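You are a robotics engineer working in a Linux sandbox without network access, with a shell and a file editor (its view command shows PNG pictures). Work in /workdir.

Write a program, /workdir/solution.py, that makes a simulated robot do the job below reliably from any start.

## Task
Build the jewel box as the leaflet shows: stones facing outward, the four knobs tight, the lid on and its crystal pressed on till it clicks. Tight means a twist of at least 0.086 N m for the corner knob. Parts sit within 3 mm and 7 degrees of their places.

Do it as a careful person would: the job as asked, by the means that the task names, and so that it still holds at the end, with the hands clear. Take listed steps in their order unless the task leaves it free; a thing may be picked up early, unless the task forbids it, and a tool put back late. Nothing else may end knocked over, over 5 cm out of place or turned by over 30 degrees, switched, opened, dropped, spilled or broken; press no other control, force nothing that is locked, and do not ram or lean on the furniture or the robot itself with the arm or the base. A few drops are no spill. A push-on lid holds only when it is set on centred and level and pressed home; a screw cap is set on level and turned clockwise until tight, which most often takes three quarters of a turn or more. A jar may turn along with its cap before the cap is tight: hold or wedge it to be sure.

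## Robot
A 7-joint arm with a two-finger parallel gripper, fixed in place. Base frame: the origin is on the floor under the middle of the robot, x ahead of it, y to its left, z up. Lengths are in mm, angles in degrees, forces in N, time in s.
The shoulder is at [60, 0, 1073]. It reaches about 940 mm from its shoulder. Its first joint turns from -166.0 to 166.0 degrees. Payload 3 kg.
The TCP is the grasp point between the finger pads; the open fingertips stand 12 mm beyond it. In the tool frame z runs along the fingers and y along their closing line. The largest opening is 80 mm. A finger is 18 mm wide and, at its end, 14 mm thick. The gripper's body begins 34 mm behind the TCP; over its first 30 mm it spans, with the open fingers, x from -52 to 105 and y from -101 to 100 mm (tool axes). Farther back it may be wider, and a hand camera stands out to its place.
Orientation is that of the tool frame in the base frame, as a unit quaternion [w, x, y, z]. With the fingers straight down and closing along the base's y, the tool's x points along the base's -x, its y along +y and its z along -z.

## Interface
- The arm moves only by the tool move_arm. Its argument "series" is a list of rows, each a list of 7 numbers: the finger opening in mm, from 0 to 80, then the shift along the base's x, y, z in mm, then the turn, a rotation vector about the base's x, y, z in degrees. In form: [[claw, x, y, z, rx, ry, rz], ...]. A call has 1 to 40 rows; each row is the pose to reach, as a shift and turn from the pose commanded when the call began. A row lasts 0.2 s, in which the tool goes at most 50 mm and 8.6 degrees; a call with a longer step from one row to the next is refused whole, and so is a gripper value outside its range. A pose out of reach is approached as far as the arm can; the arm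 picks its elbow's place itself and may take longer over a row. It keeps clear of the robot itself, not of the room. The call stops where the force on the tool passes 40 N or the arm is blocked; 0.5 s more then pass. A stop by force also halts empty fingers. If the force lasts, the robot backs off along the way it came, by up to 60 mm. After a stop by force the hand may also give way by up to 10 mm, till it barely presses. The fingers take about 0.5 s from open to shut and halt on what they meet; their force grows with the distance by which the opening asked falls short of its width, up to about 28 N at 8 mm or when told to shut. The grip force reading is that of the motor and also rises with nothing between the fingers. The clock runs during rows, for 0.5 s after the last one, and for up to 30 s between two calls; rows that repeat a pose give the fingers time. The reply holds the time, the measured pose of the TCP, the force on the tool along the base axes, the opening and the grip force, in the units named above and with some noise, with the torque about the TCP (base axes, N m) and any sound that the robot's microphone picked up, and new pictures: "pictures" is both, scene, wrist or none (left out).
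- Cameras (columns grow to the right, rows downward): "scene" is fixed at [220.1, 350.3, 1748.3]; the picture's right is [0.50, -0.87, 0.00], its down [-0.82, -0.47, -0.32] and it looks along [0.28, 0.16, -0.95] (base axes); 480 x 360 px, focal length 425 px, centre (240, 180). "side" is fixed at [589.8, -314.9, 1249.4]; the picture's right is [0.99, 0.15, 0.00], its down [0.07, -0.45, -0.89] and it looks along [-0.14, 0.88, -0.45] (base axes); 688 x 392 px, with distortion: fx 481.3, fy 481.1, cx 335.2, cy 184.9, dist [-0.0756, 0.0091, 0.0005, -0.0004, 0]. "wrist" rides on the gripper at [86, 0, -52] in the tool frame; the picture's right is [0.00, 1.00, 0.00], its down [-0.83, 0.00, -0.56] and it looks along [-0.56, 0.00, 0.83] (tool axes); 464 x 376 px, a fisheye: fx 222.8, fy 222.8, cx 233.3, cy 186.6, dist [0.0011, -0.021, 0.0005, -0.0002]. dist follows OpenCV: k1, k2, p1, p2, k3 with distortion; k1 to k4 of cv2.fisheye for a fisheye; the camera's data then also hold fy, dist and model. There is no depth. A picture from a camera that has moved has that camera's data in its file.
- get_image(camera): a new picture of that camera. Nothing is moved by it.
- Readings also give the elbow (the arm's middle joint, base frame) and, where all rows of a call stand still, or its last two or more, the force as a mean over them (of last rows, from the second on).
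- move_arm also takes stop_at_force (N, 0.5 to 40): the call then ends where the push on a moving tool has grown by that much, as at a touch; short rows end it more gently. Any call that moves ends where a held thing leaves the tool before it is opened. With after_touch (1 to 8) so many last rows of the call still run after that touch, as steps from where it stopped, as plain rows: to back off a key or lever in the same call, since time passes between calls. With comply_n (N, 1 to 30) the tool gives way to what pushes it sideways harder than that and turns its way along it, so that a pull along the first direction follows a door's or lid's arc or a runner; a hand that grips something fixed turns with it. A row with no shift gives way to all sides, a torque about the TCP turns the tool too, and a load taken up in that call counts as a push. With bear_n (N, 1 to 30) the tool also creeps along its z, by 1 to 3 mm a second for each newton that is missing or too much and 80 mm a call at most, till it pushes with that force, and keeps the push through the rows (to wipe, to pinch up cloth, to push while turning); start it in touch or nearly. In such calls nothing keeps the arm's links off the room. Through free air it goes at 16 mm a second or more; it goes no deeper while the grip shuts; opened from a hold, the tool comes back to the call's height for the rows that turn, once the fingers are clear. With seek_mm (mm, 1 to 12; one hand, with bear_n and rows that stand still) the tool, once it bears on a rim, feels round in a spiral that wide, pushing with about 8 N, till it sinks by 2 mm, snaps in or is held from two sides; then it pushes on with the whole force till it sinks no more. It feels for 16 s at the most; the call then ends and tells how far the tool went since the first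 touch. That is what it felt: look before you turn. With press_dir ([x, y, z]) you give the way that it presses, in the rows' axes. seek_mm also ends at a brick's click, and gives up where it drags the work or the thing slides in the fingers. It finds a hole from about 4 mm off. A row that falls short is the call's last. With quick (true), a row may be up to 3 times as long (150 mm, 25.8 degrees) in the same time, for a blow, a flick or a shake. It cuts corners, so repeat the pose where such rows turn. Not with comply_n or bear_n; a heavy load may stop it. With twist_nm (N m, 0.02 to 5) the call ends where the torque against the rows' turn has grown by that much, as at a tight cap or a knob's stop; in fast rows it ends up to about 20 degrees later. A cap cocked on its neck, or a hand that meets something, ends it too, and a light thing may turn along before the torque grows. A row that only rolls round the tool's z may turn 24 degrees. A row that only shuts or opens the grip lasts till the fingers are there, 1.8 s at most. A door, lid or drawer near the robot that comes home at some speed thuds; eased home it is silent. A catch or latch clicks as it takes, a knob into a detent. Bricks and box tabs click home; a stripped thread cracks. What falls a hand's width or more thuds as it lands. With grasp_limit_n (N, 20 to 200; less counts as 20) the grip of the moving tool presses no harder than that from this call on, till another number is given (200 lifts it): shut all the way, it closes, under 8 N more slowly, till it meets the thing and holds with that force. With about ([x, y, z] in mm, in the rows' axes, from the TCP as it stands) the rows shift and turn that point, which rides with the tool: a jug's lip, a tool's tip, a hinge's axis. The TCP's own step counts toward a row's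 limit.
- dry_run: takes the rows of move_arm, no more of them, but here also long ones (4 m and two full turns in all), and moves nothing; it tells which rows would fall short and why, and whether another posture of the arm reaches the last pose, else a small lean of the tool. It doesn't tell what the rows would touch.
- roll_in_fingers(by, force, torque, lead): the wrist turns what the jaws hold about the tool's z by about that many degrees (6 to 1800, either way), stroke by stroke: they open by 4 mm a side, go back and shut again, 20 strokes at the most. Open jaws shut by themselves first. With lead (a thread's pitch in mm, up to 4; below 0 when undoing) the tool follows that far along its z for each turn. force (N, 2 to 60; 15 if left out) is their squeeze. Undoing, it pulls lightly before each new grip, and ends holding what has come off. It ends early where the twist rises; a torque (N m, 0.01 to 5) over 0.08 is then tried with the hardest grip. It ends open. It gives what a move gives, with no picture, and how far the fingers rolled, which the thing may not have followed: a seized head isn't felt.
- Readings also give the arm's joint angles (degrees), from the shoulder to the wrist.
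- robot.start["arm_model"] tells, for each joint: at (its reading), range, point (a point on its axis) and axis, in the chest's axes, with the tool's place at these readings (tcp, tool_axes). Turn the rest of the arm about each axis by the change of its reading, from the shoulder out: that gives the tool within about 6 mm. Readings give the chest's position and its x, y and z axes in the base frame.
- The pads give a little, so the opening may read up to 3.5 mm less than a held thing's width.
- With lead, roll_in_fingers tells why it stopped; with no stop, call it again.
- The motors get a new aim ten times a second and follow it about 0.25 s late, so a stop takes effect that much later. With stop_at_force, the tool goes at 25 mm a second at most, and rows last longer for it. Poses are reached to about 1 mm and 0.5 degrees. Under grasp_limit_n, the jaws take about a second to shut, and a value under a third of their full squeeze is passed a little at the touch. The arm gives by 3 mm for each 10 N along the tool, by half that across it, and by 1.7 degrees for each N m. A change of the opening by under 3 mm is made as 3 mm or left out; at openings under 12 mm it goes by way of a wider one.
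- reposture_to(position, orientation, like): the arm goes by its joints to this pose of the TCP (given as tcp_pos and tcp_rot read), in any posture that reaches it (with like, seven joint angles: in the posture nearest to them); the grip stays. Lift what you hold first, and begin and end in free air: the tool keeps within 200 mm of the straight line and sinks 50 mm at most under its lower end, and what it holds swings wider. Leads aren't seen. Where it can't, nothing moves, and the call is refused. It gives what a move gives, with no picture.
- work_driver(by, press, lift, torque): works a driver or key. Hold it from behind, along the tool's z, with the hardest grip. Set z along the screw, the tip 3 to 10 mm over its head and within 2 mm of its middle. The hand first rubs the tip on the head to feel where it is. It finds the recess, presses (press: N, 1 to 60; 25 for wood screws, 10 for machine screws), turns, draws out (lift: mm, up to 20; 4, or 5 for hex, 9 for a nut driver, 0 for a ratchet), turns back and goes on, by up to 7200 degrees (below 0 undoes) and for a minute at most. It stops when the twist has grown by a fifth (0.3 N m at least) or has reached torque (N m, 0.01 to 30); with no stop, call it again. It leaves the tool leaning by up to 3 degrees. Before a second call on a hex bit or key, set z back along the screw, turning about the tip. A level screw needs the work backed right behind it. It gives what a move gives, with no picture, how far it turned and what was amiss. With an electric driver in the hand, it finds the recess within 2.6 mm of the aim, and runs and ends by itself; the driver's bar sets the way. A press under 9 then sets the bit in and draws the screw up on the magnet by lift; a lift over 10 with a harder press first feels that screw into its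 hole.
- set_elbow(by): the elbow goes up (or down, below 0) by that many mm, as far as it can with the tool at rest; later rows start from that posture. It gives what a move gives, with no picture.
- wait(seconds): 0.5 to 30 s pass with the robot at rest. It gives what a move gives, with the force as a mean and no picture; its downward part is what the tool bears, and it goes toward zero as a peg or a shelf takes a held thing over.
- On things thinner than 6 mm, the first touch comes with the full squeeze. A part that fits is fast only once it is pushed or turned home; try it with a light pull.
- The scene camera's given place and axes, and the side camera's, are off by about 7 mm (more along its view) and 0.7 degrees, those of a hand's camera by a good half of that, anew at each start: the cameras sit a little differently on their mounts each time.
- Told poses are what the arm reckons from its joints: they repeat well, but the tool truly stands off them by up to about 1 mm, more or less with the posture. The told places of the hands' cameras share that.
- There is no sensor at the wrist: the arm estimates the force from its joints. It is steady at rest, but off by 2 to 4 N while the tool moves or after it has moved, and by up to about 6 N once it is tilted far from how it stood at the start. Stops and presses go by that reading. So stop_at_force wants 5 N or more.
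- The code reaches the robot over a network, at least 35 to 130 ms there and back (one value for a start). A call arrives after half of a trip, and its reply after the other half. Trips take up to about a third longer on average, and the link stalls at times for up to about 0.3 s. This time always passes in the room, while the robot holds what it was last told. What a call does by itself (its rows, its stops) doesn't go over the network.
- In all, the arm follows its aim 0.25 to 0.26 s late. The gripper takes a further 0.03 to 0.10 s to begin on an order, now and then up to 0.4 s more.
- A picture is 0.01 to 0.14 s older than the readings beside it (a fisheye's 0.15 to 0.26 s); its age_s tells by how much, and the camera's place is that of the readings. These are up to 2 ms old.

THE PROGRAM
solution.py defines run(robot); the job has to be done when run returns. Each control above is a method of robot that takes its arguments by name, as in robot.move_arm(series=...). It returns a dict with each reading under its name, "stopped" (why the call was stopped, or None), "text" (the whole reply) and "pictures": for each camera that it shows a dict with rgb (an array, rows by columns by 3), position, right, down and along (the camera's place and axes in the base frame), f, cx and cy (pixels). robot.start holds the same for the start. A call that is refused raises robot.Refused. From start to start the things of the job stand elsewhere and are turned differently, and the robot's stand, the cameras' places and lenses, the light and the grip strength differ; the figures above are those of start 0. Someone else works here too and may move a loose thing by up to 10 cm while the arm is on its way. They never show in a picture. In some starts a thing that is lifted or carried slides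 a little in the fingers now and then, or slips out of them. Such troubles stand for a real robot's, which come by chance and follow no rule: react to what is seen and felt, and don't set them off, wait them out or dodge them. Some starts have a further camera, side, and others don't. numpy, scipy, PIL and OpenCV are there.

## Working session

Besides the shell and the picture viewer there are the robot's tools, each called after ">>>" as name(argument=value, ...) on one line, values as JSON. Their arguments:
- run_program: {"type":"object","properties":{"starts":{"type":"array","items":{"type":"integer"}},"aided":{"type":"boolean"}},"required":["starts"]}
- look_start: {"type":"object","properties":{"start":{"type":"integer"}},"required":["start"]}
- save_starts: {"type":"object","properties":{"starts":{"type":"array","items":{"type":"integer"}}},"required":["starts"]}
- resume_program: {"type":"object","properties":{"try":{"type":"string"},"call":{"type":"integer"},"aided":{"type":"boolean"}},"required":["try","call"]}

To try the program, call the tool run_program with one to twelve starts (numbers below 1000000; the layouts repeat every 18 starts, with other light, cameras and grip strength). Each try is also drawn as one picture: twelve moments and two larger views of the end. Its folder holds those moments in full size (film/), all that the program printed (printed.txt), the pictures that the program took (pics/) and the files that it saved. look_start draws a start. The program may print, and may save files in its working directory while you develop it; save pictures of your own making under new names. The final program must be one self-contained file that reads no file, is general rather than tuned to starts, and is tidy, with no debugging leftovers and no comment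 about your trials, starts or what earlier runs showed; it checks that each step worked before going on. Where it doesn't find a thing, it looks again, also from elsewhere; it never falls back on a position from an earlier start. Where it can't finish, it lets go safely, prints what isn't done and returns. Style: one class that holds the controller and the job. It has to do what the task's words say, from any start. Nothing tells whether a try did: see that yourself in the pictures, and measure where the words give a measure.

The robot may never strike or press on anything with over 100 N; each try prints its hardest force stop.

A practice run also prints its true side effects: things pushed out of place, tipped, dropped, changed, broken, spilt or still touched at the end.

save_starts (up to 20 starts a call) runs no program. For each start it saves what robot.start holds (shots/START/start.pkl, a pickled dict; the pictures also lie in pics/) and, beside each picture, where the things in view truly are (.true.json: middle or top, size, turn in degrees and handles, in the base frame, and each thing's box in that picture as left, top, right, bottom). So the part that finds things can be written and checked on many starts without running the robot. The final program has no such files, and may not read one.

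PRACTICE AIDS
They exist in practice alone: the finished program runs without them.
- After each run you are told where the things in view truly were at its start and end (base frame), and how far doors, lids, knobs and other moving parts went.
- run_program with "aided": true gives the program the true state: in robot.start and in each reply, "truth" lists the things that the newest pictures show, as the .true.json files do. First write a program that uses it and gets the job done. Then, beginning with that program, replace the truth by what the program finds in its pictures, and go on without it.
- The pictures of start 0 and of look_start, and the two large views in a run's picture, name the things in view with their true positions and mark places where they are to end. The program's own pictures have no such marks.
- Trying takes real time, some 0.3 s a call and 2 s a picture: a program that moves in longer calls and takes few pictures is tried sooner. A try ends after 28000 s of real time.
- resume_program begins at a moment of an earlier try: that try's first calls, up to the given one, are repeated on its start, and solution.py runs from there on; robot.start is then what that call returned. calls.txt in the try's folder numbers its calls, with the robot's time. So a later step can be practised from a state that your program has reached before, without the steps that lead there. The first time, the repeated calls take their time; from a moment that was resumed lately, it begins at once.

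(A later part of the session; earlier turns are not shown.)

>>> run_program(starts=[7200,7205,7206,7207,7208,7209,7210,7213,7214,7216])

```text
start 7200: the program ran to its end; ended at 833 s after 289 calls; force stops 0; side effects: none; picture: runs/027_start7200/film.png
truly, at the start (base frame, mm): marble base middle [531.0, 544.0, 791.0], turned -145.0 degrees; corner post middle [613.0, 471.0, 776.0], turned 47.0 degrees; corner post middle [562.0, 353.0, 776.0], turned 106.0 degrees; corner post middle [476.0, 423.0, 776.0], turned -133.0 degrees; corner post middle [742.0, 240.0, 750.0], turned 171.0 degrees; long panel middle [282.0, 572.0, 776.0], turned -44.0 degrees; short panel middle [248.0, 731.0, 776.0], turned -44.0 degrees; long panel middle [345.0, 637.0, 776.0], turned -44.0 degrees; short panel middle [311.0, 796.0, 776.0], turned -44.0 degrees; long divider middle [408.0, 701.0, 770.0], turned -44.0 degrees; short divider middle [186.0, 667.0, 770.0], turned -44.0 degrees; jewel box lid middle [373.0, 446.0, 762.0], turned -64.0 degrees; top frame middle [726.0, 378.0, 763.0], turned -44.0 degrees; corner knob middle [634.0, 318.0, 758.0], turned 12.0 degrees; corner knob middle [677.0, 291.0, 758.0], turned -36.0 degrees; corner knob middle [462.0, 290.0, 750.0], turned 106.0 degrees
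truly, at the end (base frame, mm): marble base middle [531.0, 544.0, 791.0], turned -145.0 degrees; corner post middle [553.0, 609.0, 793.0], turned -145.0 degrees; corner post middle [508.0, 478.0, 793.0], turned 35.0 degrees; corner post middle [461.0, 545.0, 793.0], turned -55.0 degrees; corner post middle [600.0, 542.0, 793.0], turned 125.0 degrees; long panel middle [507.0, 577.0, 793.0], turned -145.0 degrees; short panel middle [402.0, 654.0, 750.0], turned -49.0 degrees; long panel middle [554.0, 510.0, 793.0], turned 35.0 degrees; short panel middle [576.0, 576.0, 793.0], turned 125.0 degrees; long divider middle [408.0, 701.0, 770.0], turned -44.0 degrees; short divider middle [185.0, 666.0, 770.0], turned -44.0 degrees; jewel box lid middle [373.0, 446.0, 762.0], turned -64.0 degrees; top frame middle [725.0, 378.0, 763.0], turned -44.0 degrees; corner knob middle [634.0, 317.0, 758.0], turned 12.0 degrees; corner knob middle [677.0, 290.0, 758.0], turned -36.0 degrees; corner knob middle [462.0, 290.0, 750.0], turned 106.0 degrees
Setback: there is no way to take the short panel.
Setback: the short panel slipped out of the fingers.
Setback: the fingers did not close properly on the short panel.
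Setback: the fingers did not close properly on the short panel.
Setback: there is no way to take the short panel.
Setback: the short panel slipped out of the fingers.
Setback: there is no way to take the short panel.
Setback: there is no way to take the short panel.
Setback: there is no way to take the short panel.
Setback: there is no way to take the short panel.
Not done: short panel, long divider, short divider, frame, knob, knob, knob, knob, lid, crystal.

start 7205: the program ran to its end; ended at 1810 s after 432 calls; force stops 0; side effects: none; picture: runs/027_start7205/film.png
truly, at the start (base frame, mm): marble base middle [335.0, 464.0, 791.0], turned -48.0 degrees; corner post middle [340.0, 91.0, 750.0], turned -61.0 degrees; corner post middle [284.0, 279.0, 776.0], turned 28.0 degrees; corner post middle [180.0, 321.0, 776.0], turned -15.0 degrees; corner post middle [358.0, 198.0, 776.0], turned -85.0 degrees; long panel middle [99.0, 472.0, 776.0], turned -48.0 degrees; short panel middle [74.0, 632.0, 776.0], turned -48.0 degrees; long panel middle [165.0, 532.0, 776.0], turned -48.0 degrees; short panel middle [141.0, 693.0, 776.0], turned -48.0 degrees; long divider middle [232.0, 593.0, 770.0], turned -48.0 degrees; short divider middle [8.0, 571.0, 770.0], turned -48.0 degrees; jewel box lid middle [224.0, 363.0, 762.0], turned -48.0 degrees; top frame middle [529.0, 251.0, 763.0], turned -48.0 degrees; corner knob middle [479.0, 179.0, 758.0], turned -89.0 degrees; corner knob middle [432.0, 484.0, 750.0], turned 115.0 degrees; corner knob middle [366.0, 128.0, 758.0], turned -132.0 degrees
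truly, at the end (base frame, mm): marble base middle [335.0, 462.0, 791.0], turned -47.0 degrees; corner post middle [344.0, 393.0, 793.0], turned 43.0 degrees; corner post middle [404.0, 449.0, 793.0], turned 132.0 degrees; corner post middle [328.0, 531.0, 793.0], turned -137.0 degrees; corner post middle [268.0, 475.0, 793.0], turned -47.0 degrees; long panel middle [366.0, 489.0, 793.0], turned 133.0 degrees; short panel middle [298.0, 502.0, 793.0], turned -137.0 degrees; long panel middle [305.0, 434.0, 793.0], turned -47.0 degrees; short panel middle [374.0, 421.0, 793.0], turned 43.0 degrees; long divider middle [336.0, 462.0, 787.0], turned -47.0 degrees; short divider middle [335.0, 462.0, 787.0], turned -137.0 degrees; jewel box lid middle [337.0, 462.0, 836.0], turned -47.0 degrees; top frame middle [336.0, 462.0, 824.0], turned -47.0 degrees; corner knob middle [343.0, 393.0, 837.0], turned -100.0 degrees; corner knob middle [328.0, 531.0, 837.0], turned 130.0 degrees; corner knob middle [404.0, 449.0, 837.0], turned -97.0 degrees
Setback: the post slipped out of the fingers.
The jewel box is built.

start 7206: the program ran to its end; ended at 1973 s after 539 calls; force stops 0; side effects: none; picture: runs/027_start7206/film.png
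truly, at the start (base frame, mm): marble base middle [394.0, 573.0, 791.0], turned -51.0 degrees; corner post middle [230.0, 550.0, 776.0], turned -173.0 degrees; corner post middle [516.0, 484.0, 776.0], turned -171.0 degrees; corner post middle [413.0, 260.0, 776.0], turned -80.0 degrees; corner post middle [300.0, 523.0, 776.0], turned 7.0 degrees; long panel middle [158.0, 553.0, 776.0], turned -46.0 degrees; short panel middle [129.0, 712.0, 776.0], turned -46.0 degrees; long panel middle [223.0, 615.0, 776.0], turned -46.0 degrees; short panel middle [194.0, 775.0, 776.0], turned -46.0 degrees; long divider middle [287.0, 677.0, 770.0], turned -46.0 degrees; short divider middle [64.0, 650.0, 770.0], turned -46.0 degrees; jewel box lid middle [297.0, 354.0, 762.0], turned -106.0 degrees; top frame middle [594.0, 344.0, 763.0], turned -46.0 degrees; corner knob middle [177.0, 452.0, 750.0], turned 29.0 degrees; corner knob middle [508.0, 304.0, 758.0], turned -10.0 degrees; corner knob middle [333.0, 671.0, 758.0], turned -102.0 degrees
truly, at the end (base frame, mm): marble base middle [392.0, 572.0, 791.0], turned -50.0 degrees; corner post middle [325.0, 588.0, 793.0], turned -50.0 degrees; corner post middle [388.0, 641.0, 793.0], turned -140.0 degrees; corner post middle [397.0, 502.0, 793.0], turned 40.0 degrees; corner post middle [460.0, 555.0, 793.0], turned 130.0 degrees; long panel middle [424.0, 598.0, 793.0], turned 130.0 degrees; short panel middle [356.0, 615.0, 793.0], turned -140.0 degrees; long panel middle [362.0, 545.0, 793.0], turned -50.0 degrees; short panel middle [429.0, 528.0, 793.0], turned 40.0 degrees; long divider middle [392.0, 572.0, 787.0], turned -50.0 degrees; short divider middle [393.0, 572.0, 787.0], turned -140.0 degrees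; jewel box lid middle [396.0, 569.0, 839.0], turned -50.0 degrees; top frame middle [392.0, 572.0, 824.0], turned -50.0 degrees; corner knob middle [325.0, 588.0, 837.0], turned 22.0 degrees; corner knob middle [397.0, 502.0, 837.0], turned 61.0 degrees; corner knob middle [460.0, 555.0, 837.0], turned -126.0 degrees
Setback: the post slipped out of the fingers.
Setback: the post slipped out of the fingers.
Setback: the post slipped out of the fingers.
Setback: the post slipped out of the fingers.
The jewel box is built.

start 7207: the program ran to its end; ended at 867 s after 302 calls; force stops 1, the hardest at 40 N; side effects: none; picture: runs/027_start7207/film.png
truly, at the start (base frame, mm): marble base middle [378.0, 626.0, 791.0], turned -45.0 degrees; corner post middle [516.0, 560.0, 776.0], turned -153.0 degrees; corner post middle [603.0, 261.0, 768.0], turned -87.0 degrees; corner post middle [191.0, 643.0, 776.0], turned 124.0 degrees; corner post middle [667.0, 505.0, 750.0], turned 85.0 degrees; long panel middle [141.0, 622.0, 776.0], turned -45.0 degrees; short panel middle [110.0, 781.0, 776.0], turned -45.0 degrees; long panel middle [205.0, 686.0, 776.0], turned -45.0 degrees; short panel middle [173.0, 845.0, 776.0], turned -45.0 degrees; long divider middle [269.0, 750.0, 770.0], turned -45.0 degrees; short divider middle [46.0, 718.0, 770.0], turned -45.0 degrees; jewel box lid middle [99.0, 585.0, 760.0], turned -46.0 degrees; top frame middle [582.0, 422.0, 763.0], turned -45.0 degrees; corner knob middle [507.0, 278.0, 758.0], turned 86.0 degrees; corner knob middle [431.0, 235.0, 750.0], turned -20.0 degrees; corner knob middle [285.0, 674.0, 758.0], turned -156.0 degrees
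truly, at the end (base frame, mm): marble base middle [378.0, 626.0, 791.0], turned -45.0 degrees; corner post middle [447.0, 616.0, 793.0], turned 133.0 degrees; corner post middle [389.0, 558.0, 793.0], turned 45.0 degrees; corner post middle [368.0, 695.0, 793.0], turned -135.0 degrees; corner post middle [310.0, 637.0, 793.0], turned -43.0 degrees; long panel middle [408.0, 656.0, 793.0], turned 135.0 degrees; short panel middle [419.0, 587.0, 793.0], turned 45.0 degrees; long panel middle [350.0, 597.0, 793.0], turned -45.0 degrees; short panel middle [169.0, 794.0, 750.0], turned -61.0 degrees; long divider middle [269.0, 750.0, 770.0], turned -45.0 degrees; short divider middle [46.0, 718.0, 770.0], turned -45.0 degrees; jewel box lid middle [99.0, 585.0, 760.0], turned -45.0 degrees; top frame middle [582.0, 422.0, 763.0], turned -45.0 degrees; corner knob middle [507.0, 278.0, 758.0], turned 86.0 degrees; corner knob middle [431.0, 235.0, 750.0], turned -20.0 degrees; corner knob middle [285.0, 674.0, 758.0], turned -156.0 degrees
Setback: there is no way to take the short panel.
Setback: the short panel slipped out of the fingers.
Setback: the fingers did not close properly on the short panel.
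Setback: the fingers did not close properly on the short panel.
Setback: there is no way to take the short panel.
Setback: the fingers did not close properly on the short panel.
Setback: the fingers did not close properly on the short panel.
Not done: short panel, long divider, short divider, frame, knob, knob, knob, knob, lid, crystal.

start 7208: the program ran to its end; ended at 1858 s after 460 calls; force stops 0; side effects: none; picture: runs/027_start7208/film.png
truly, at the start (base frame, mm): marble base middle [343.0, 450.0, 791.0], turned -45.0 degrees; corner post middle [339.0, 246.0, 776.0], turned 23.0 degrees; corner post middle [450.0, 349.0, 776.0], turned 73.0 degrees; corner post middle [404.0, 194.0, 776.0], turned 148.0 degrees; corner post middle [307.0, 365.0, 776.0], turned -14.0 degrees; long panel middle [106.0, 446.0, 776.0], turned -45.0 degrees; short panel middle [75.0, 605.0, 776.0], turned -45.0 degrees; long panel middle [170.0, 510.0, 776.0], turned -45.0 degrees; short panel middle [138.0, 669.0, 776.0], turned -45.0 degrees; long divider middle [234.0, 573.0, 770.0], turned -45.0 degrees; short divider middle [11.0, 542.0, 770.0], turned -45.0 degrees; jewel box lid middle [340.0, 125.0, 759.0], turned 129.0 degrees; top frame middle [547.0, 246.0, 763.0], turned -45.0 degrees; corner knob middle [105.0, 368.0, 750.0], turned 93.0 degrees; corner knob middle [229.0, 231.0, 749.0], turned 157.0 degrees; corner knob middle [560.0, 73.0, 749.0], turned 56.0 degrees
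truly, at the end (base frame, mm): marble base middle [342.0, 450.0, 791.0], turned -46.0 degrees; corner post middle [274.0, 461.0, 793.0], turned -46.0 degrees; corner post middle [333.0, 519.0, 793.0], turned -136.0 degrees; corner post middle [352.0, 381.0, 793.0], turned 44.0 degrees; corner post middle [410.0, 438.0, 793.0], turned 134.0 degrees; long panel middle [371.0, 478.0, 793.0], turned 134.0 degrees; short panel middle [304.0, 490.0, 793.0], turned -135.0 degrees; long panel middle [313.0, 422.0, 793.0], turned -46.0 degrees; short panel middle [381.0, 409.0, 793.0], turned 44.0 degrees; long divider middle [342.0, 450.0, 787.0], turned -46.0 degrees; short divider middle [342.0, 450.0, 787.0], turned -136.0 degrees; jewel box lid middle [342.0, 448.0, 836.0], turned 134.0 degrees; top frame middle [343.0, 449.0, 824.0], turned -46.0 degrees; corner knob middle [411.0, 438.0, 837.0], turned -147.0 degrees; corner knob middle [274.0, 461.0, 837.0], turned -179.0 degrees; corner knob middle [352.0, 381.0, 837.0], turned -14.0 degrees
The jewel box is built.

start 7209: the program ran to its end; ended at 1346 s after 557 calls; force stops 0; side effects: none; picture: runs/027_start7209/film.png
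truly, at the start (base frame, mm): marble base middle [511.0, 449.0, 791.0], turned 70.0 degrees; corner post middle [476.0, 287.0, 776.0], turned -150.0 degrees; corner post middle [655.0, 68.0, 750.0], turned 43.0 degrees; corner post middle [302.0, 579.0, 776.0], turned -3.0 degrees; corner post middle [516.0, 211.0, 776.0], turned -167.0 degrees; long panel middle [247.0, 460.0, 776.0], turned -45.0 degrees; short panel middle [216.0, 620.0, 776.0], turned -45.0 degrees; long panel middle [311.0, 524.0, 776.0], turned -45.0 degrees; short panel middle [280.0, 683.0, 776.0], turned -45.0 degrees; long divider middle [375.0, 587.0, 770.0], turned -45.0 degrees; short divider middle [152.0, 556.0, 770.0], turned -45.0 degrees; jewel box lid middle [349.0, 347.0, 762.0], turned -108.0 degrees; top frame middle [686.0, 258.0, 763.0], turned -45.0 degrees; corner knob middle [385.0, 223.0, 749.0], turned -71.0 degrees; corner knob middle [653.0, 167.0, 758.0], turned -35.0 degrees; corner knob middle [544.0, 133.0, 758.0], turned -55.0 degrees
truly, at the end (base frame, mm): marble base middle [512.0, 450.0, 791.0], turned 70.0 degrees; corner post middle [493.0, 517.0, 793.0], turned -110.0 degrees; corner post middle [571.0, 489.0, 793.0], turned 165.0 degrees; corner post middle [533.0, 383.0, 793.0], turned 65.0 degrees; corner post middle [455.0, 411.0, 793.0], turned -18.0 degrees; long panel middle [473.0, 465.0, 793.0], turned -110.0 degrees; short panel middle [494.0, 397.0, 793.0], turned -19.0 degrees; long panel middle [553.0, 436.0, 793.0], turned 70.0 degrees; short panel middle [532.0, 503.0, 793.0], turned 159.0 degrees; long divider middle [527.0, 446.0, 782.0], turned -110.0 degrees; short divider middle [513.0, 452.0, 803.0], turned -21.0 degrees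; jewel box lid middle [349.0, 348.0, 762.0], turned -108.0 degrees; top frame middle [687.0, 258.0, 763.0], turned -45.0 degrees; corner knob middle [385.0, 223.0, 749.0], turned -71.0 degrees; corner knob middle [653.0, 167.0, 758.0], turned -35.0 degrees; corner knob middle [545.0, 133.0, 758.0], turned -55.0 degrees
Setback: the post slipped out of the fingers.
Setback: the short divider does not go into its place.
Setback: the short divider does not go into its place.
Setback: the short divider does not go into its place.
Setback: the short divider does not sit as it should.
Setback: the short divider does not sit as it should.
Setback: the short divider does not sit as it should.
Not done: short divider, frame, knob, knob, knob, knob, lid, crystal.

start 7210: the program ran to its end; ended at 1718 s after 407 calls; force stops 0; side effects: none; picture: runs/027_start7210/film.png
truly, at the start (base frame, mm): marble base middle [468.0, 483.0, 791.0], turned -129.0 degrees; corner post middle [327.0, 510.0, 776.0], turned 155.0 degrees; corner post middle [515.0, 307.0, 776.0], turned 16.0 degrees; corner post middle [485.0, 263.0, 776.0], turned 73.0 degrees; corner post middle [596.0, 105.0, 768.0], turned 110.0 degrees; long panel middle [207.0, 520.0, 776.0], turned -46.0 degrees; short panel middle [179.0, 680.0, 776.0], turned -46.0 degrees; long panel middle [272.0, 582.0, 776.0], turned -46.0 degrees; short panel middle [244.0, 742.0, 776.0], turned -46.0 degrees; long divider middle [337.0, 644.0, 770.0], turned -46.0 degrees; short divider middle [114.0, 618.0, 770.0], turned -46.0 degrees; jewel box lid middle [291.0, 418.0, 762.0], turned -47.0 degrees; top frame middle [642.0, 308.0, 763.0], turned -46.0 degrees; corner knob middle [431.0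, 201.0, 750.0], turned -58.0 degrees; corner knob middle [487.0, 146.0, 751.0], turned -92.0 degrees; corner knob middle [589.0, 437.0, 758.0], turned -49.0 degrees
truly, at the end (base frame, mm): marble base middle [467.0, 481.0, 791.0], turned -129.0 degrees; corner post middle [471.0, 551.0, 793.0], turned -129.0 degrees; corner post middle [401.0, 464.0, 793.0], turned -39.0 degrees; corner post middle [464.0, 412.0, 793.0], turned 51.0 degrees; corner post middle [534.0, 499.0, 793.0], turned 141.0 degrees; long panel middle [436.0, 507.0, 793.0], turned -129.0 degrees; short panel middle [433.0, 438.0, 793.0], turned -40.0 degrees; long panel middle [499.0, 455.0, 793.0], turned 51.0 degrees; short panel middle [502.0, 524.0, 793.0], turned 141.0 degrees; long divider middle [468.0, 481.0, 787.0], turned -129.0 degrees; short divider middle [467.0, 481.0, 787.0], turned -39.0 degrees; jewel box lid middle [469.0, 482.0, 836.0], turned 51.0 degrees; top frame middle [468.0, 482.0, 824.0], turned -129.0 degrees; corner knob middle [471.0, 551.0, 837.0], turned 71.0 degrees; corner knob middle [464.0, 412.0, 837.0], turned -131.0 degrees; corner knob middle [534.0, 499.0, 837.0], turned 179.0 degrees
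The jewel box is built.

start 7213: the program ran to its end; ended at 1845 s after 451 calls; force stops 0; side effects: none; picture: runs/027_start7213/film.png
truly, at the start (base frame, mm): marble base middle [308.0, 555.0, 791.0], turned -45.0 degrees; corner post middle [153.0, 526.0, 776.0], turned 125.0 degrees; corner post middle [403.0, 608.0, 750.0], turned 89.0 degrees; corner post middle [276.0, 712.0, 768.0], turned -18.0 degrees; corner post middle [278.0, 402.0, 776.0], turned -53.0 degrees; long panel middle [71.0, 552.0, 776.0], turned -45.0 degrees; short panel middle [39.0, 711.0, 776.0], turned -45.0 degrees; long panel middle [134.0, 615.0, 776.0], turned -45.0 degrees; short panel middle [103.0, 774.0, 776.0], turned -45.0 degrees; long divider middle [198.0, 679.0, 770.0], turned -45.0 degrees; short divider middle [-25.0, 647.0, 770.0], turned -45.0 degrees; jewel box lid middle [382.0, 204.0, 762.0], turned 40.0 degrees; top frame middle [511.0, 351.0, 763.0], turned -45.0 degrees; corner knob middle [132.0, 477.0, 758.0], turned -146.0 degrees; corner knob middle [202.0, 617.0, 758.0], turned -91.0 degrees; corner knob middle [286.0, 258.0, 750.0], turned -116.0 degrees
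truly, at the end (base frame, mm): marble base middle [307.0, 552.0, 791.0], turned -44.0 degrees; corner post middle [295.0, 620.0, 793.0], turned -133.0 degrees; corner post middle [320.0, 484.0, 793.0], turned 46.0 degrees; corner post middle [239.0, 561.0, 793.0], turned -43.0 degrees; corner post middle [376.0, 543.0, 793.0], turned 136.0 degrees; long panel middle [336.0, 581.0, 793.0], turned 137.0 degrees; short panel middle [267.0, 590.0, 793.0], turned -134.0 degrees; long panel middle [279.0, 522.0, 793.0], turned -43.0 degrees; short panel middle [348.0, 513.0, 793.0], turned 47.0 degrees; long divider middle [307.0, 552.0, 787.0], turned -44.0 degrees; short divider middle [307.0, 552.0, 787.0], turned -133.0 degrees; jewel box lid middle [308.0, 553.0, 836.0], turned -44.0 degrees; top frame middle [307.0, 553.0, 824.0], turned -44.0 degrees; corner knob middle [376.0, 543.0, 837.0], turned 163.0 degrees; corner knob middle [295.0, 620.0, 837.0], turned -81.0 degrees; corner knob middle [238.0, 561.0, 837.0], turned -77.0 degrees
The jewel box is built.

start 7214: the program ran to its end; ended at 1720 s after 413 calls; force stops 0; side effects: none; picture: runs/027_start7214/film.png
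truly, at the start (base frame, mm): marble base middle [340.0, 572.0, 791.0], turned 140.0 degrees; corner post middle [293.0, 458.0, 776.0], turned 26.0 degrees; corner post middle [257.0, 258.0, 750.0], turned 151.0 degrees; corner post middle [443.0, 384.0, 776.0], turned -32.0 degrees; corner post middle [462.0, 481.0, 776.0], turned -139.0 degrees; long panel middle [97.0, 548.0, 776.0], turned -45.0 degrees; short panel middle [66.0, 707.0, 776.0], turned -45.0 degrees; long panel middle [161.0, 611.0, 776.0], turned -45.0 degrees; short panel middle [130.0, 771.0, 776.0], turned -45.0 degrees; long divider middle [225.0, 675.0, 770.0], turned -45.0 degrees; short divider middle [2.0, 644.0, 770.0], turned -45.0 degrees; jewel box lid middle [227.0, 400.0, 762.0], turned -80.0 degrees; top frame middle [537.0, 347.0, 763.0], turned -45.0 degrees; corner knob middle [369.0, 366.0, 758.0], turned 62.0 degrees; corner knob middle [140.0, 549.0, 758.0], turned 48.0 degrees; corner knob middle [457.0, 207.0, 758.0], turned 45.0 degrees
truly, at the end (base frame, mm): marble base middle [341.0, 568.0, 791.0], turned 140.0 degrees; corner post middle [410.0, 563.0, 793.0], turned 140.0 degrees; corner post middle [358.0, 501.0, 793.0], turned 50.0 degrees; corner post middle [272.0, 573.0, 793.0], turned -40.0 degrees; corner post middle [325.0, 635.0, 793.0], turned -130.0 degrees; long panel middle [368.0, 599.0, 793.0], turned 140.0 degrees; short panel middle [299.0, 604.0, 793.0], turned -130.0 degrees; long panel middle [315.0, 537.0, 793.0], turned -40.0 degrees; short panel middle [383.0, 532.0, 793.0], turned 50.0 degrees; long divider middle [342.0, 568.0, 787.0], turned -40.0 degrees; short divider middle [341.0, 569.0, 787.0], turned -130.0 degrees; jewel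 box lid middle [341.0, 569.0, 836.0], turned -40.0 degrees; top frame middle [341.0, 568.0, 824.0], turned -40.0 degrees; corner knob middle [325.0, 636.0, 837.0], turned -35.0 degrees; corner knob middle [410.0, 563.0, 837.0], turned 47.0 degrees; corner knob middle [358.0, 501.0, 837.0], turned -56.0 degrees
Setback: the post slipped out of the fingers.
The jewel box is built.

start 7216: the program ran to its end; ended at 1680 s after 389 calls; force stops 0; side effects: none; picture: runs/027_start7216/film.png
truly, at the start (base frame, mm): marble base middle [404.0, 458.0, 791.0], turned -40.0 degrees; corner post middle [560.0, 149.0, 776.0], turned 36.0 degrees; corner post middle [235.0, 426.0, 776.0], turned 45.0 degrees; corner post middle [488.0, 381.0, 776.0], turned -91.0 degrees; corner post middle [330.0, 593.0, 776.0], turned 69.0 degrees; long panel middle [168.0, 434.0, 776.0], turned -40.0 degrees; short panel middle [122.0, 589.0, 776.0], turned -40.0 degrees; long panel middle [226.0, 503.0, 776.0], turned -40.0 degrees; short panel middle [180.0, 658.0, 776.0], turned -40.0 degrees; long divider middle [284.0, 571.0, 770.0], turned -40.0 degrees; short divider middle [65.0, 520.0, 770.0], turned -40.0 degrees; jewel box lid middle [321.0, 372.0, 762.0], turned 131.0 degrees; top frame middle [624.0, 273.0, 763.0], turned -40.0 degrees; corner knob middle [574.0, 399.0, 758.0], turned -135.0 degrees; corner knob middle [593.0, 186.0, 758.0], turned 58.0 degrees; corner knob middle [712.0, 234.0, 750.0], turned 74.0 degrees
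truly, at the end (base frame, mm): marble base middle [398.0, 452.0, 791.0], turned -40.0 degrees; corner post middle [415.0, 385.0, 793.0], turned 50.0 degrees; corner post middle [329.0, 456.0, 793.0], turned -40.0 degrees; corner post middle [467.0, 448.0, 793.0], turned 141.0 degrees; corner post middle [381.0, 519.0, 793.0], turned -130.0 degrees; long panel middle [424.0, 484.0, 793.0], turned 140.0 degrees; short panel middle [355.0, 488.0, 793.0], turned -130.0 degrees; long panel middle [372.0, 421.0, 793.0], turned -40.0 degrees; short panel middle [442.0, 416.0, 793.0], turned 51.0 degrees; long divider middle [398.0, 452.0, 787.0], turned -40.0 degrees; short divider middle [398.0, 452.0, 787.0], turned -130.0 degrees; jewel box lid middle [399.0, 453.0, 836.0], turned 140.0 degrees; top frame middle [399.0, 452.0, 824.0], turned -40.0 degrees; corner knob middle [381.0, 520.0, 837.0], turned 36.0 degrees; corner knob middle [329.0, 456.0, 837.0], turned -174.0 degrees; corner knob middle [415.0, 385.0, 837.0], turned 27.0 degrees
The jewel box is built.
```

```bash
cd /workdir
ls runs/027_start7206/pics | wc -l; ls runs/027_start7206/pics | tail -30 | tr '\n' ' '; tail -62 runs/027_start7206/calls.txt | tr '\n' ';'; cat mont.py
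```

```text
376
550_wrist.json 550_wrist.png 554_wrist.json 554_wrist.png 558_wrist.json 558_wrist.png 562_wrist.json 562_wrist.png 566_wrist.json 566_wrist.png 571_wrist.json 571_wrist.png 575_wrist.json 575_wrist.png 579_wrist.json 579_wrist.png 583_wrist.json 583_wrist.png 590_wrist.json 590_wrist.png 591_wrist.json 591_wrist.png 592_wrist.json 592_wrist.png 594_wrist.json 594_wrist.png 597_wrist.json 597_wrist.png 599_wrist.json 599_wrist.png 478 1855.2 s move_arm;479 1859.3 s move_arm;480 1864.0 s move_arm;481 1866.8 s move_arm;482 1872.7 s move_arm;483 1874.1 s move_arm;484 1876.8 s move_arm;485 1878.0 s move_arm;486 1880.2 s move_arm;487 1883.7 s move_arm;488 1885.4 s move_arm;489 1887.8 s move_arm;490 1888.6 s move_arm;491 1889.9 s move_arm;492 1891.1 s move_arm;493 1892.3 s move_arm;494 1893.1 s move_arm;495 1894.4 s move_arm;496 1895.6 s move_arm;497 1896.8 s move_arm;498 1897.6 s move_arm;499 1898.9 s move_arm;500 1900.2 s move_arm;501 1901.6 s move_arm;502 1902.4 s move_arm;503 1903.7 s move_arm;504 1904.9 s move_arm;505 1906.1 s move_arm;506 1906.9 s move_arm;507 1908.2 s move_arm;508 1909.4 s move_arm;509 1910.8 s move_arm;510 1911.6 s move_arm;511 1912.9 s move_arm;512 1914.2 s move_arm;513 1915.5 s move_arm;514 1916.4 s move_arm;515 1917.7 s move_arm;516 1918.9 s move_arm;517 1920.4 s move_arm;518 1921.2 s move_arm;519 1922.5 s move_arm;520 1923.7 s move_arm;521 1924.9 s move_arm;522 1925.7 s move_arm;523 1927.0 s move_arm;524 1931.9 s move_arm;525 1933.6 s move_arm;526 1935.8 s move_arm;527 1938.3 s move_arm;528 1939.9 s move_arm;529 1941.3 s move_arm;530 1944.6 s move_arm;531 1947.9 s move_arm;532 1952.6 s move_arm;533 1956.0 s move_arm;534 1959.9 s move_arm;535 1961.8 s reposture_to;536 1964.2 s move_arm;537 1969.0 s move_arm;538 1970.2 s move_arm;539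 1973.0 s move_arm;import sys,cv2,numpy as np
out=sys.argv[1]; cols=int(sys.argv[2]); sc=float(sys.argv[3]); ims=[]
for f in sys.argv[4:]:
    crop=None
    if '@' in f: f,c=f.split('@'); crop=list(map(int,c.split(',')))
    im=cv2.imread(f)
    if crop: im=im[crop[1]:crop[3],crop[0]:crop[2]]
    im=cv2.resize(im,None,fx=sc,fy=sc,interpolation=cv2.INTER_CUBIC if sc>=1 else cv2.INTER_AREA)
    cv2.putText(im,f.split('/')[-1][:-4],(3,12),0,.45,(0,255,255),1); ims.append(im)
h=max(i.shape[0] for i in ims); w=max(i.shape[1] for i in ims)
ims=[cv2.copyMakeBorder(i,0,h-i.shape[0],0,w-i.shape[1],0) for i in ims]
while len(ims)%cols: ims.append(np.zeros_like(ims[0]))
cv2.imwrite(out,np.vstack([np.hstack(ims[i:i+cols]) for i in range(0,len(ims),cols)]))
```

View /workdir/runs/027_start7206/film.png

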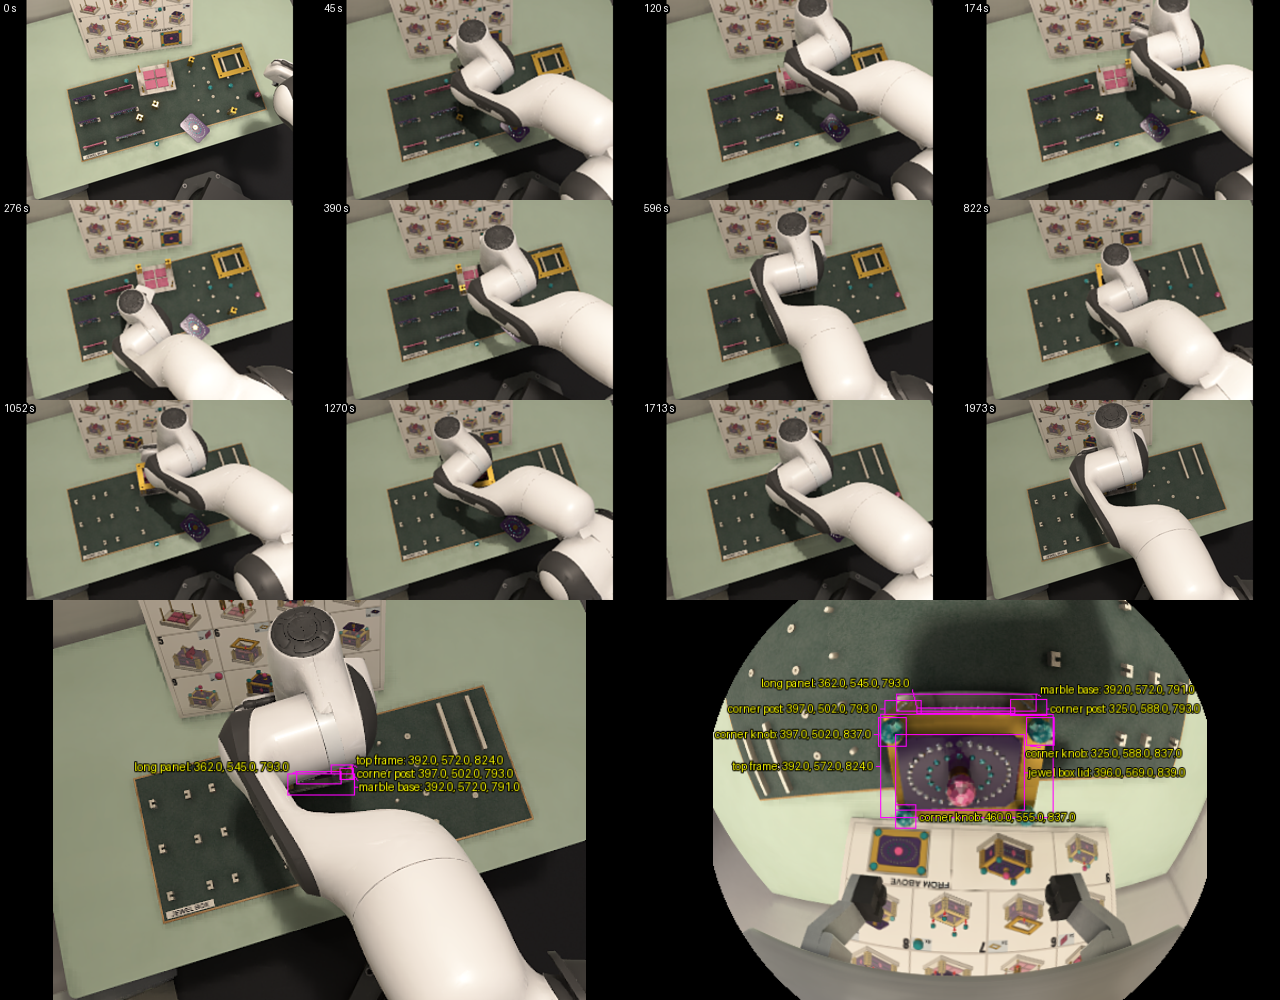

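```bash
cd /workdir; awk '$2>=1765 && $2<=1857' runs/027_start7206/calls.txt | cut -d' ' -f1,2,4 | sed 's/move_arm/m/' | tr '\n' ';'; echo; ls runs/027_start7206/pics | grep png | tail -42 | tr '\n' ' '; cat runs/027_start7206/pics/599_wrist.json | head -c 600; sed -n 1,80p dev.py
```

```text
434 1766.1 m;435 1766.9 m;436 1768.3 m;437 1769.5 m;438 1771.4 m;439 1772.2 m;440 1773.5 m;441 1774.8 m;442 1776.7 m;443 1777.5 m;444 1778.8 m;445 1780.0 m;446 1781.9 m;447 1782.7 m;448 1784.1 m;449 1785.3 m;450 1787.2 m;451 1788.0 m;452 1789.3 m;453 1790.5 m;454 1792.4 m;455 1793.2 m;456 1794.6 m;457 1795.8 m;458 1797.7 m;459 1798.5 m;460 1799.8 m;461 1812.6 m;462 1814.2 m;463 1815.6 m;464 1817.2 m;465 1818.5 m;466 1821.8 m;467 1826.5 m;468 1827.9 m;469 1831.3 m;470 1835.1 m;471 1837.2 reposture_to;472 1839.6 m;473 1844.4 m;474 1845.6 m;475 1847.9 m;476 1849.7 reposture_to;477 1854.4 m;478 1855.2 m;
471_wrist.png 472_wrist.png 475_wrist.png 476_wrist.png 477_wrist.png 479_wrist.png 483_wrist.png 486_wrist.png 490_wrist.png 494_wrist.png 498_wrist.png 502_wrist.png 506_wrist.png 510_wrist.png 514_wrist.png 518_wrist.png 525_wrist.png 526_wrist.png 528_wrist.png 529_wrist.png 532_wrist.png 534_wrist.png 538_wrist.png 539_wrist.png 541_wrist.png 543_wrist.png 547_wrist.png 550_wrist.png 554_wrist.png 558_wrist.png 562_wrist.png 566_wrist.png 571_wrist.png 575_wrist.png 579_wrist.png 583_wrist.png 590_wrist.png 591_wrist.png 592_wrist.png 594_wrist.png 597_wrist.png 599_wrist.png {"position": [325.6, 515.8, 925.4], "right": [-0.6407, 0.7677, -0.0071], "down": [0.6305, 0.5315, 0.5656], "along": [0.4381, 0.358, -0.8246], "f": 222.8, "cx": 233.3, "cy": 186.6, "fy": 222.8, "dist": [0.0011, -0.021, 0.0005, -0.0002], "model": "fisheye", "age_s": 0.228}import glob,pickle,sys,os
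for f in sorted(glob.glob('/workdir/src/*.py')): exec(compile(open(f).read(),f,'exec'))
np.set_printoptions(precision=2,suppress=True,linewidth=150)
def draw(view,things,sc=3,crop=None,res=True,label=''):
    im=cv2.resize((np.clip(view.rgb,0,1)*255).astype(np.uint8)[:,:,::-1],None,fx=sc,fy=sc,interpolation=cv2.INTER_CUBIC)
    for t in things:
        e=visible_edges(view,t,[o for o in things if o is not t])
        for p,o in zip(e.pixels,e.outline):
            cv2.circle(im,tuple(int(round(c*16)) for c in (p+.5)*sc-.5),12,(0,255,0) if o else (255,255,0),-1,cv2.LINE_AA,4)
    if crop is not None:
        c,r=crop; c=project(view,np.array(c,float)) if len(c)==3 else np.array(c)
        im=cv2.getRectSubPix(im,(int(2*r*sc),int(2*r*sc)),tuple(map(float,np.clip(c,0,np.array(view.size)-1)*sc)))
    cv2.putText(im,label,(3,12),0,.45,(0,255,255),1)
    return im
def grid(ims,cols,out='/workdir/v/a.png'):
    h=max(i.shape[0] for i in ims); w=max(i.shape[1] for i in ims)
    ims=[cv2.copyMakeBorder(i,0,h-i.shape[0],0,w-i.shape[1],0) for i in ims]
    while len(ims)%cols: ims.append(np.zeros_like(ims[0]))
    cv2.imwrite(out,np.vstack([np.hstack(ims[i:i+cols]) for i in range(0,len(ims),cols)]))
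def ortho(view,T,xr,yr,z,sc):
    xs=np.arange(xr[0],xr[1],1/sc); ys=np.arange(yr[1],yr[0],-1/sc)
    P=np.stack([*np.meshgrid(xs,ys),np.full((len(ys),len(xs)),z)],-1)
    return (np.clip(sample(view.rgb,project(view,apply(T,P))),0,1)*255).astype(np.uint8)[:,:,::-1].copy()
def show(T): return np.r_[T[:3,3],bearing(T[:3,0]),angle_between(T[:3,2],Z)]
def tune(builder,params,T,views,others=(),free=(9,9,.01,.01,.01,9),steps=(1,.5,.25,.12),reach=3):
    params=dict(params); th=Record(shape=builder(**params),pose=T)
    def score(p):
        t=Record(shape=builder(**p),pose=th.pose); w=np.concatenate([edge_equations(v,t,others,reach)[3] for v in views]); return w.mean()
    for st in steps:
        fit(th,views,others,free,(4,3,2,2)); best=score(params)
        for k in params:
            for sg in (1,-1):
                for _ in range(8):
                    p=dict(params); p[k]+=sg*st; s=score(p)
                    if s>best: best,params=s,p
                    else: break
        th.shape=builder(**params)
    print({k:round(v,2) for k,v in params.items()},round(best,3),show(th.pose)); return th

import json,time
def truth0(i):
    T={}
    for f in glob.glob(f'/workdir/shots/{i}/pics/*.true.json'):
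        for t in json.load(open(f))['things']: T[(t['name'],tuple(t['centre']))]=t
    return list(T.values())
def true_mat(i):
    f=[t for t in truth0(i) if t['name']=='top frame'][0]
    return flat(*f['centre'][:2],748,f['yaw'])@shift(-289,-69.5,0)
def wrist_view(l,m=np.eye(4),gains=np.ones(3)):
    v=develop(make_view(l['pic']),gains); v.eye=v.told@m
    v.tool=pose(l['p'],Rotation.from_quat(np.roll(l['q'],-1)).as_matrix())
    v.hand=[Record(shape=hand_shape(l['opening']),pose=v.eye@inverse(m)@inverse(v.told)@v.tool)]
    return v

KIND={'marble base':'base','corner post':'post','top frame':'frame','jewel box lid':'lid','corner knob':'knob'}
def versus(t,truth):
    c=[u for u in truth if KIND.get(u['name'],u['name'])==t.kind]
    if not c: return None
    u=min(c,key=lambda u:np.linalg.norm(middle(t)-u['centre']))
    if np.linalg.norm(middle(t)-u['centre'])>40: return None
    return np.r_[middle(t)-u['centre'],wrap(bearing(t.pose[:3,0])-u['yaw'],{'post':90,'knob':.001}.get(t.kind,180)),tilt(t),u['tilt']]
def falsecol(v):
    pal=np.float32([(0,200,255),(255,255,0),(160,100,255),(255,0,120),(120,120,120),(0,50,0),(0,0,0)])
    return np.clip(v.maps[...,:7]@pal[:v.maps.shape[2]],0,255).astype(np.uint8)
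def rgb8(v,g=1): return (np.clip(v.rgb*g,0,1)*255).astype(np.uint8)[:,:,::-1].copy()
def logged(run,name=None):
    L=pickle.load(open(glob.glob(f'/workdir/runs/{run}*/log.pkl')[0],'rb'))
    return [l for l in L if name is None or l['name']==name]
def lview(l):
    v=develop(make_view(l['pic']),l['gains']); v.eye=v.told@l['mount']
    v.tool=pose(l['p'],Rotation.from_quat(np.roll(l['q'],-1)).as_matrix())
    v.hand=[Record(shape=hand_shape(round(l['opening'])),pose=v.tool)]
    return v
def lthings(l): return [make_thing(k,T) for k,T,h in l['things']]
```

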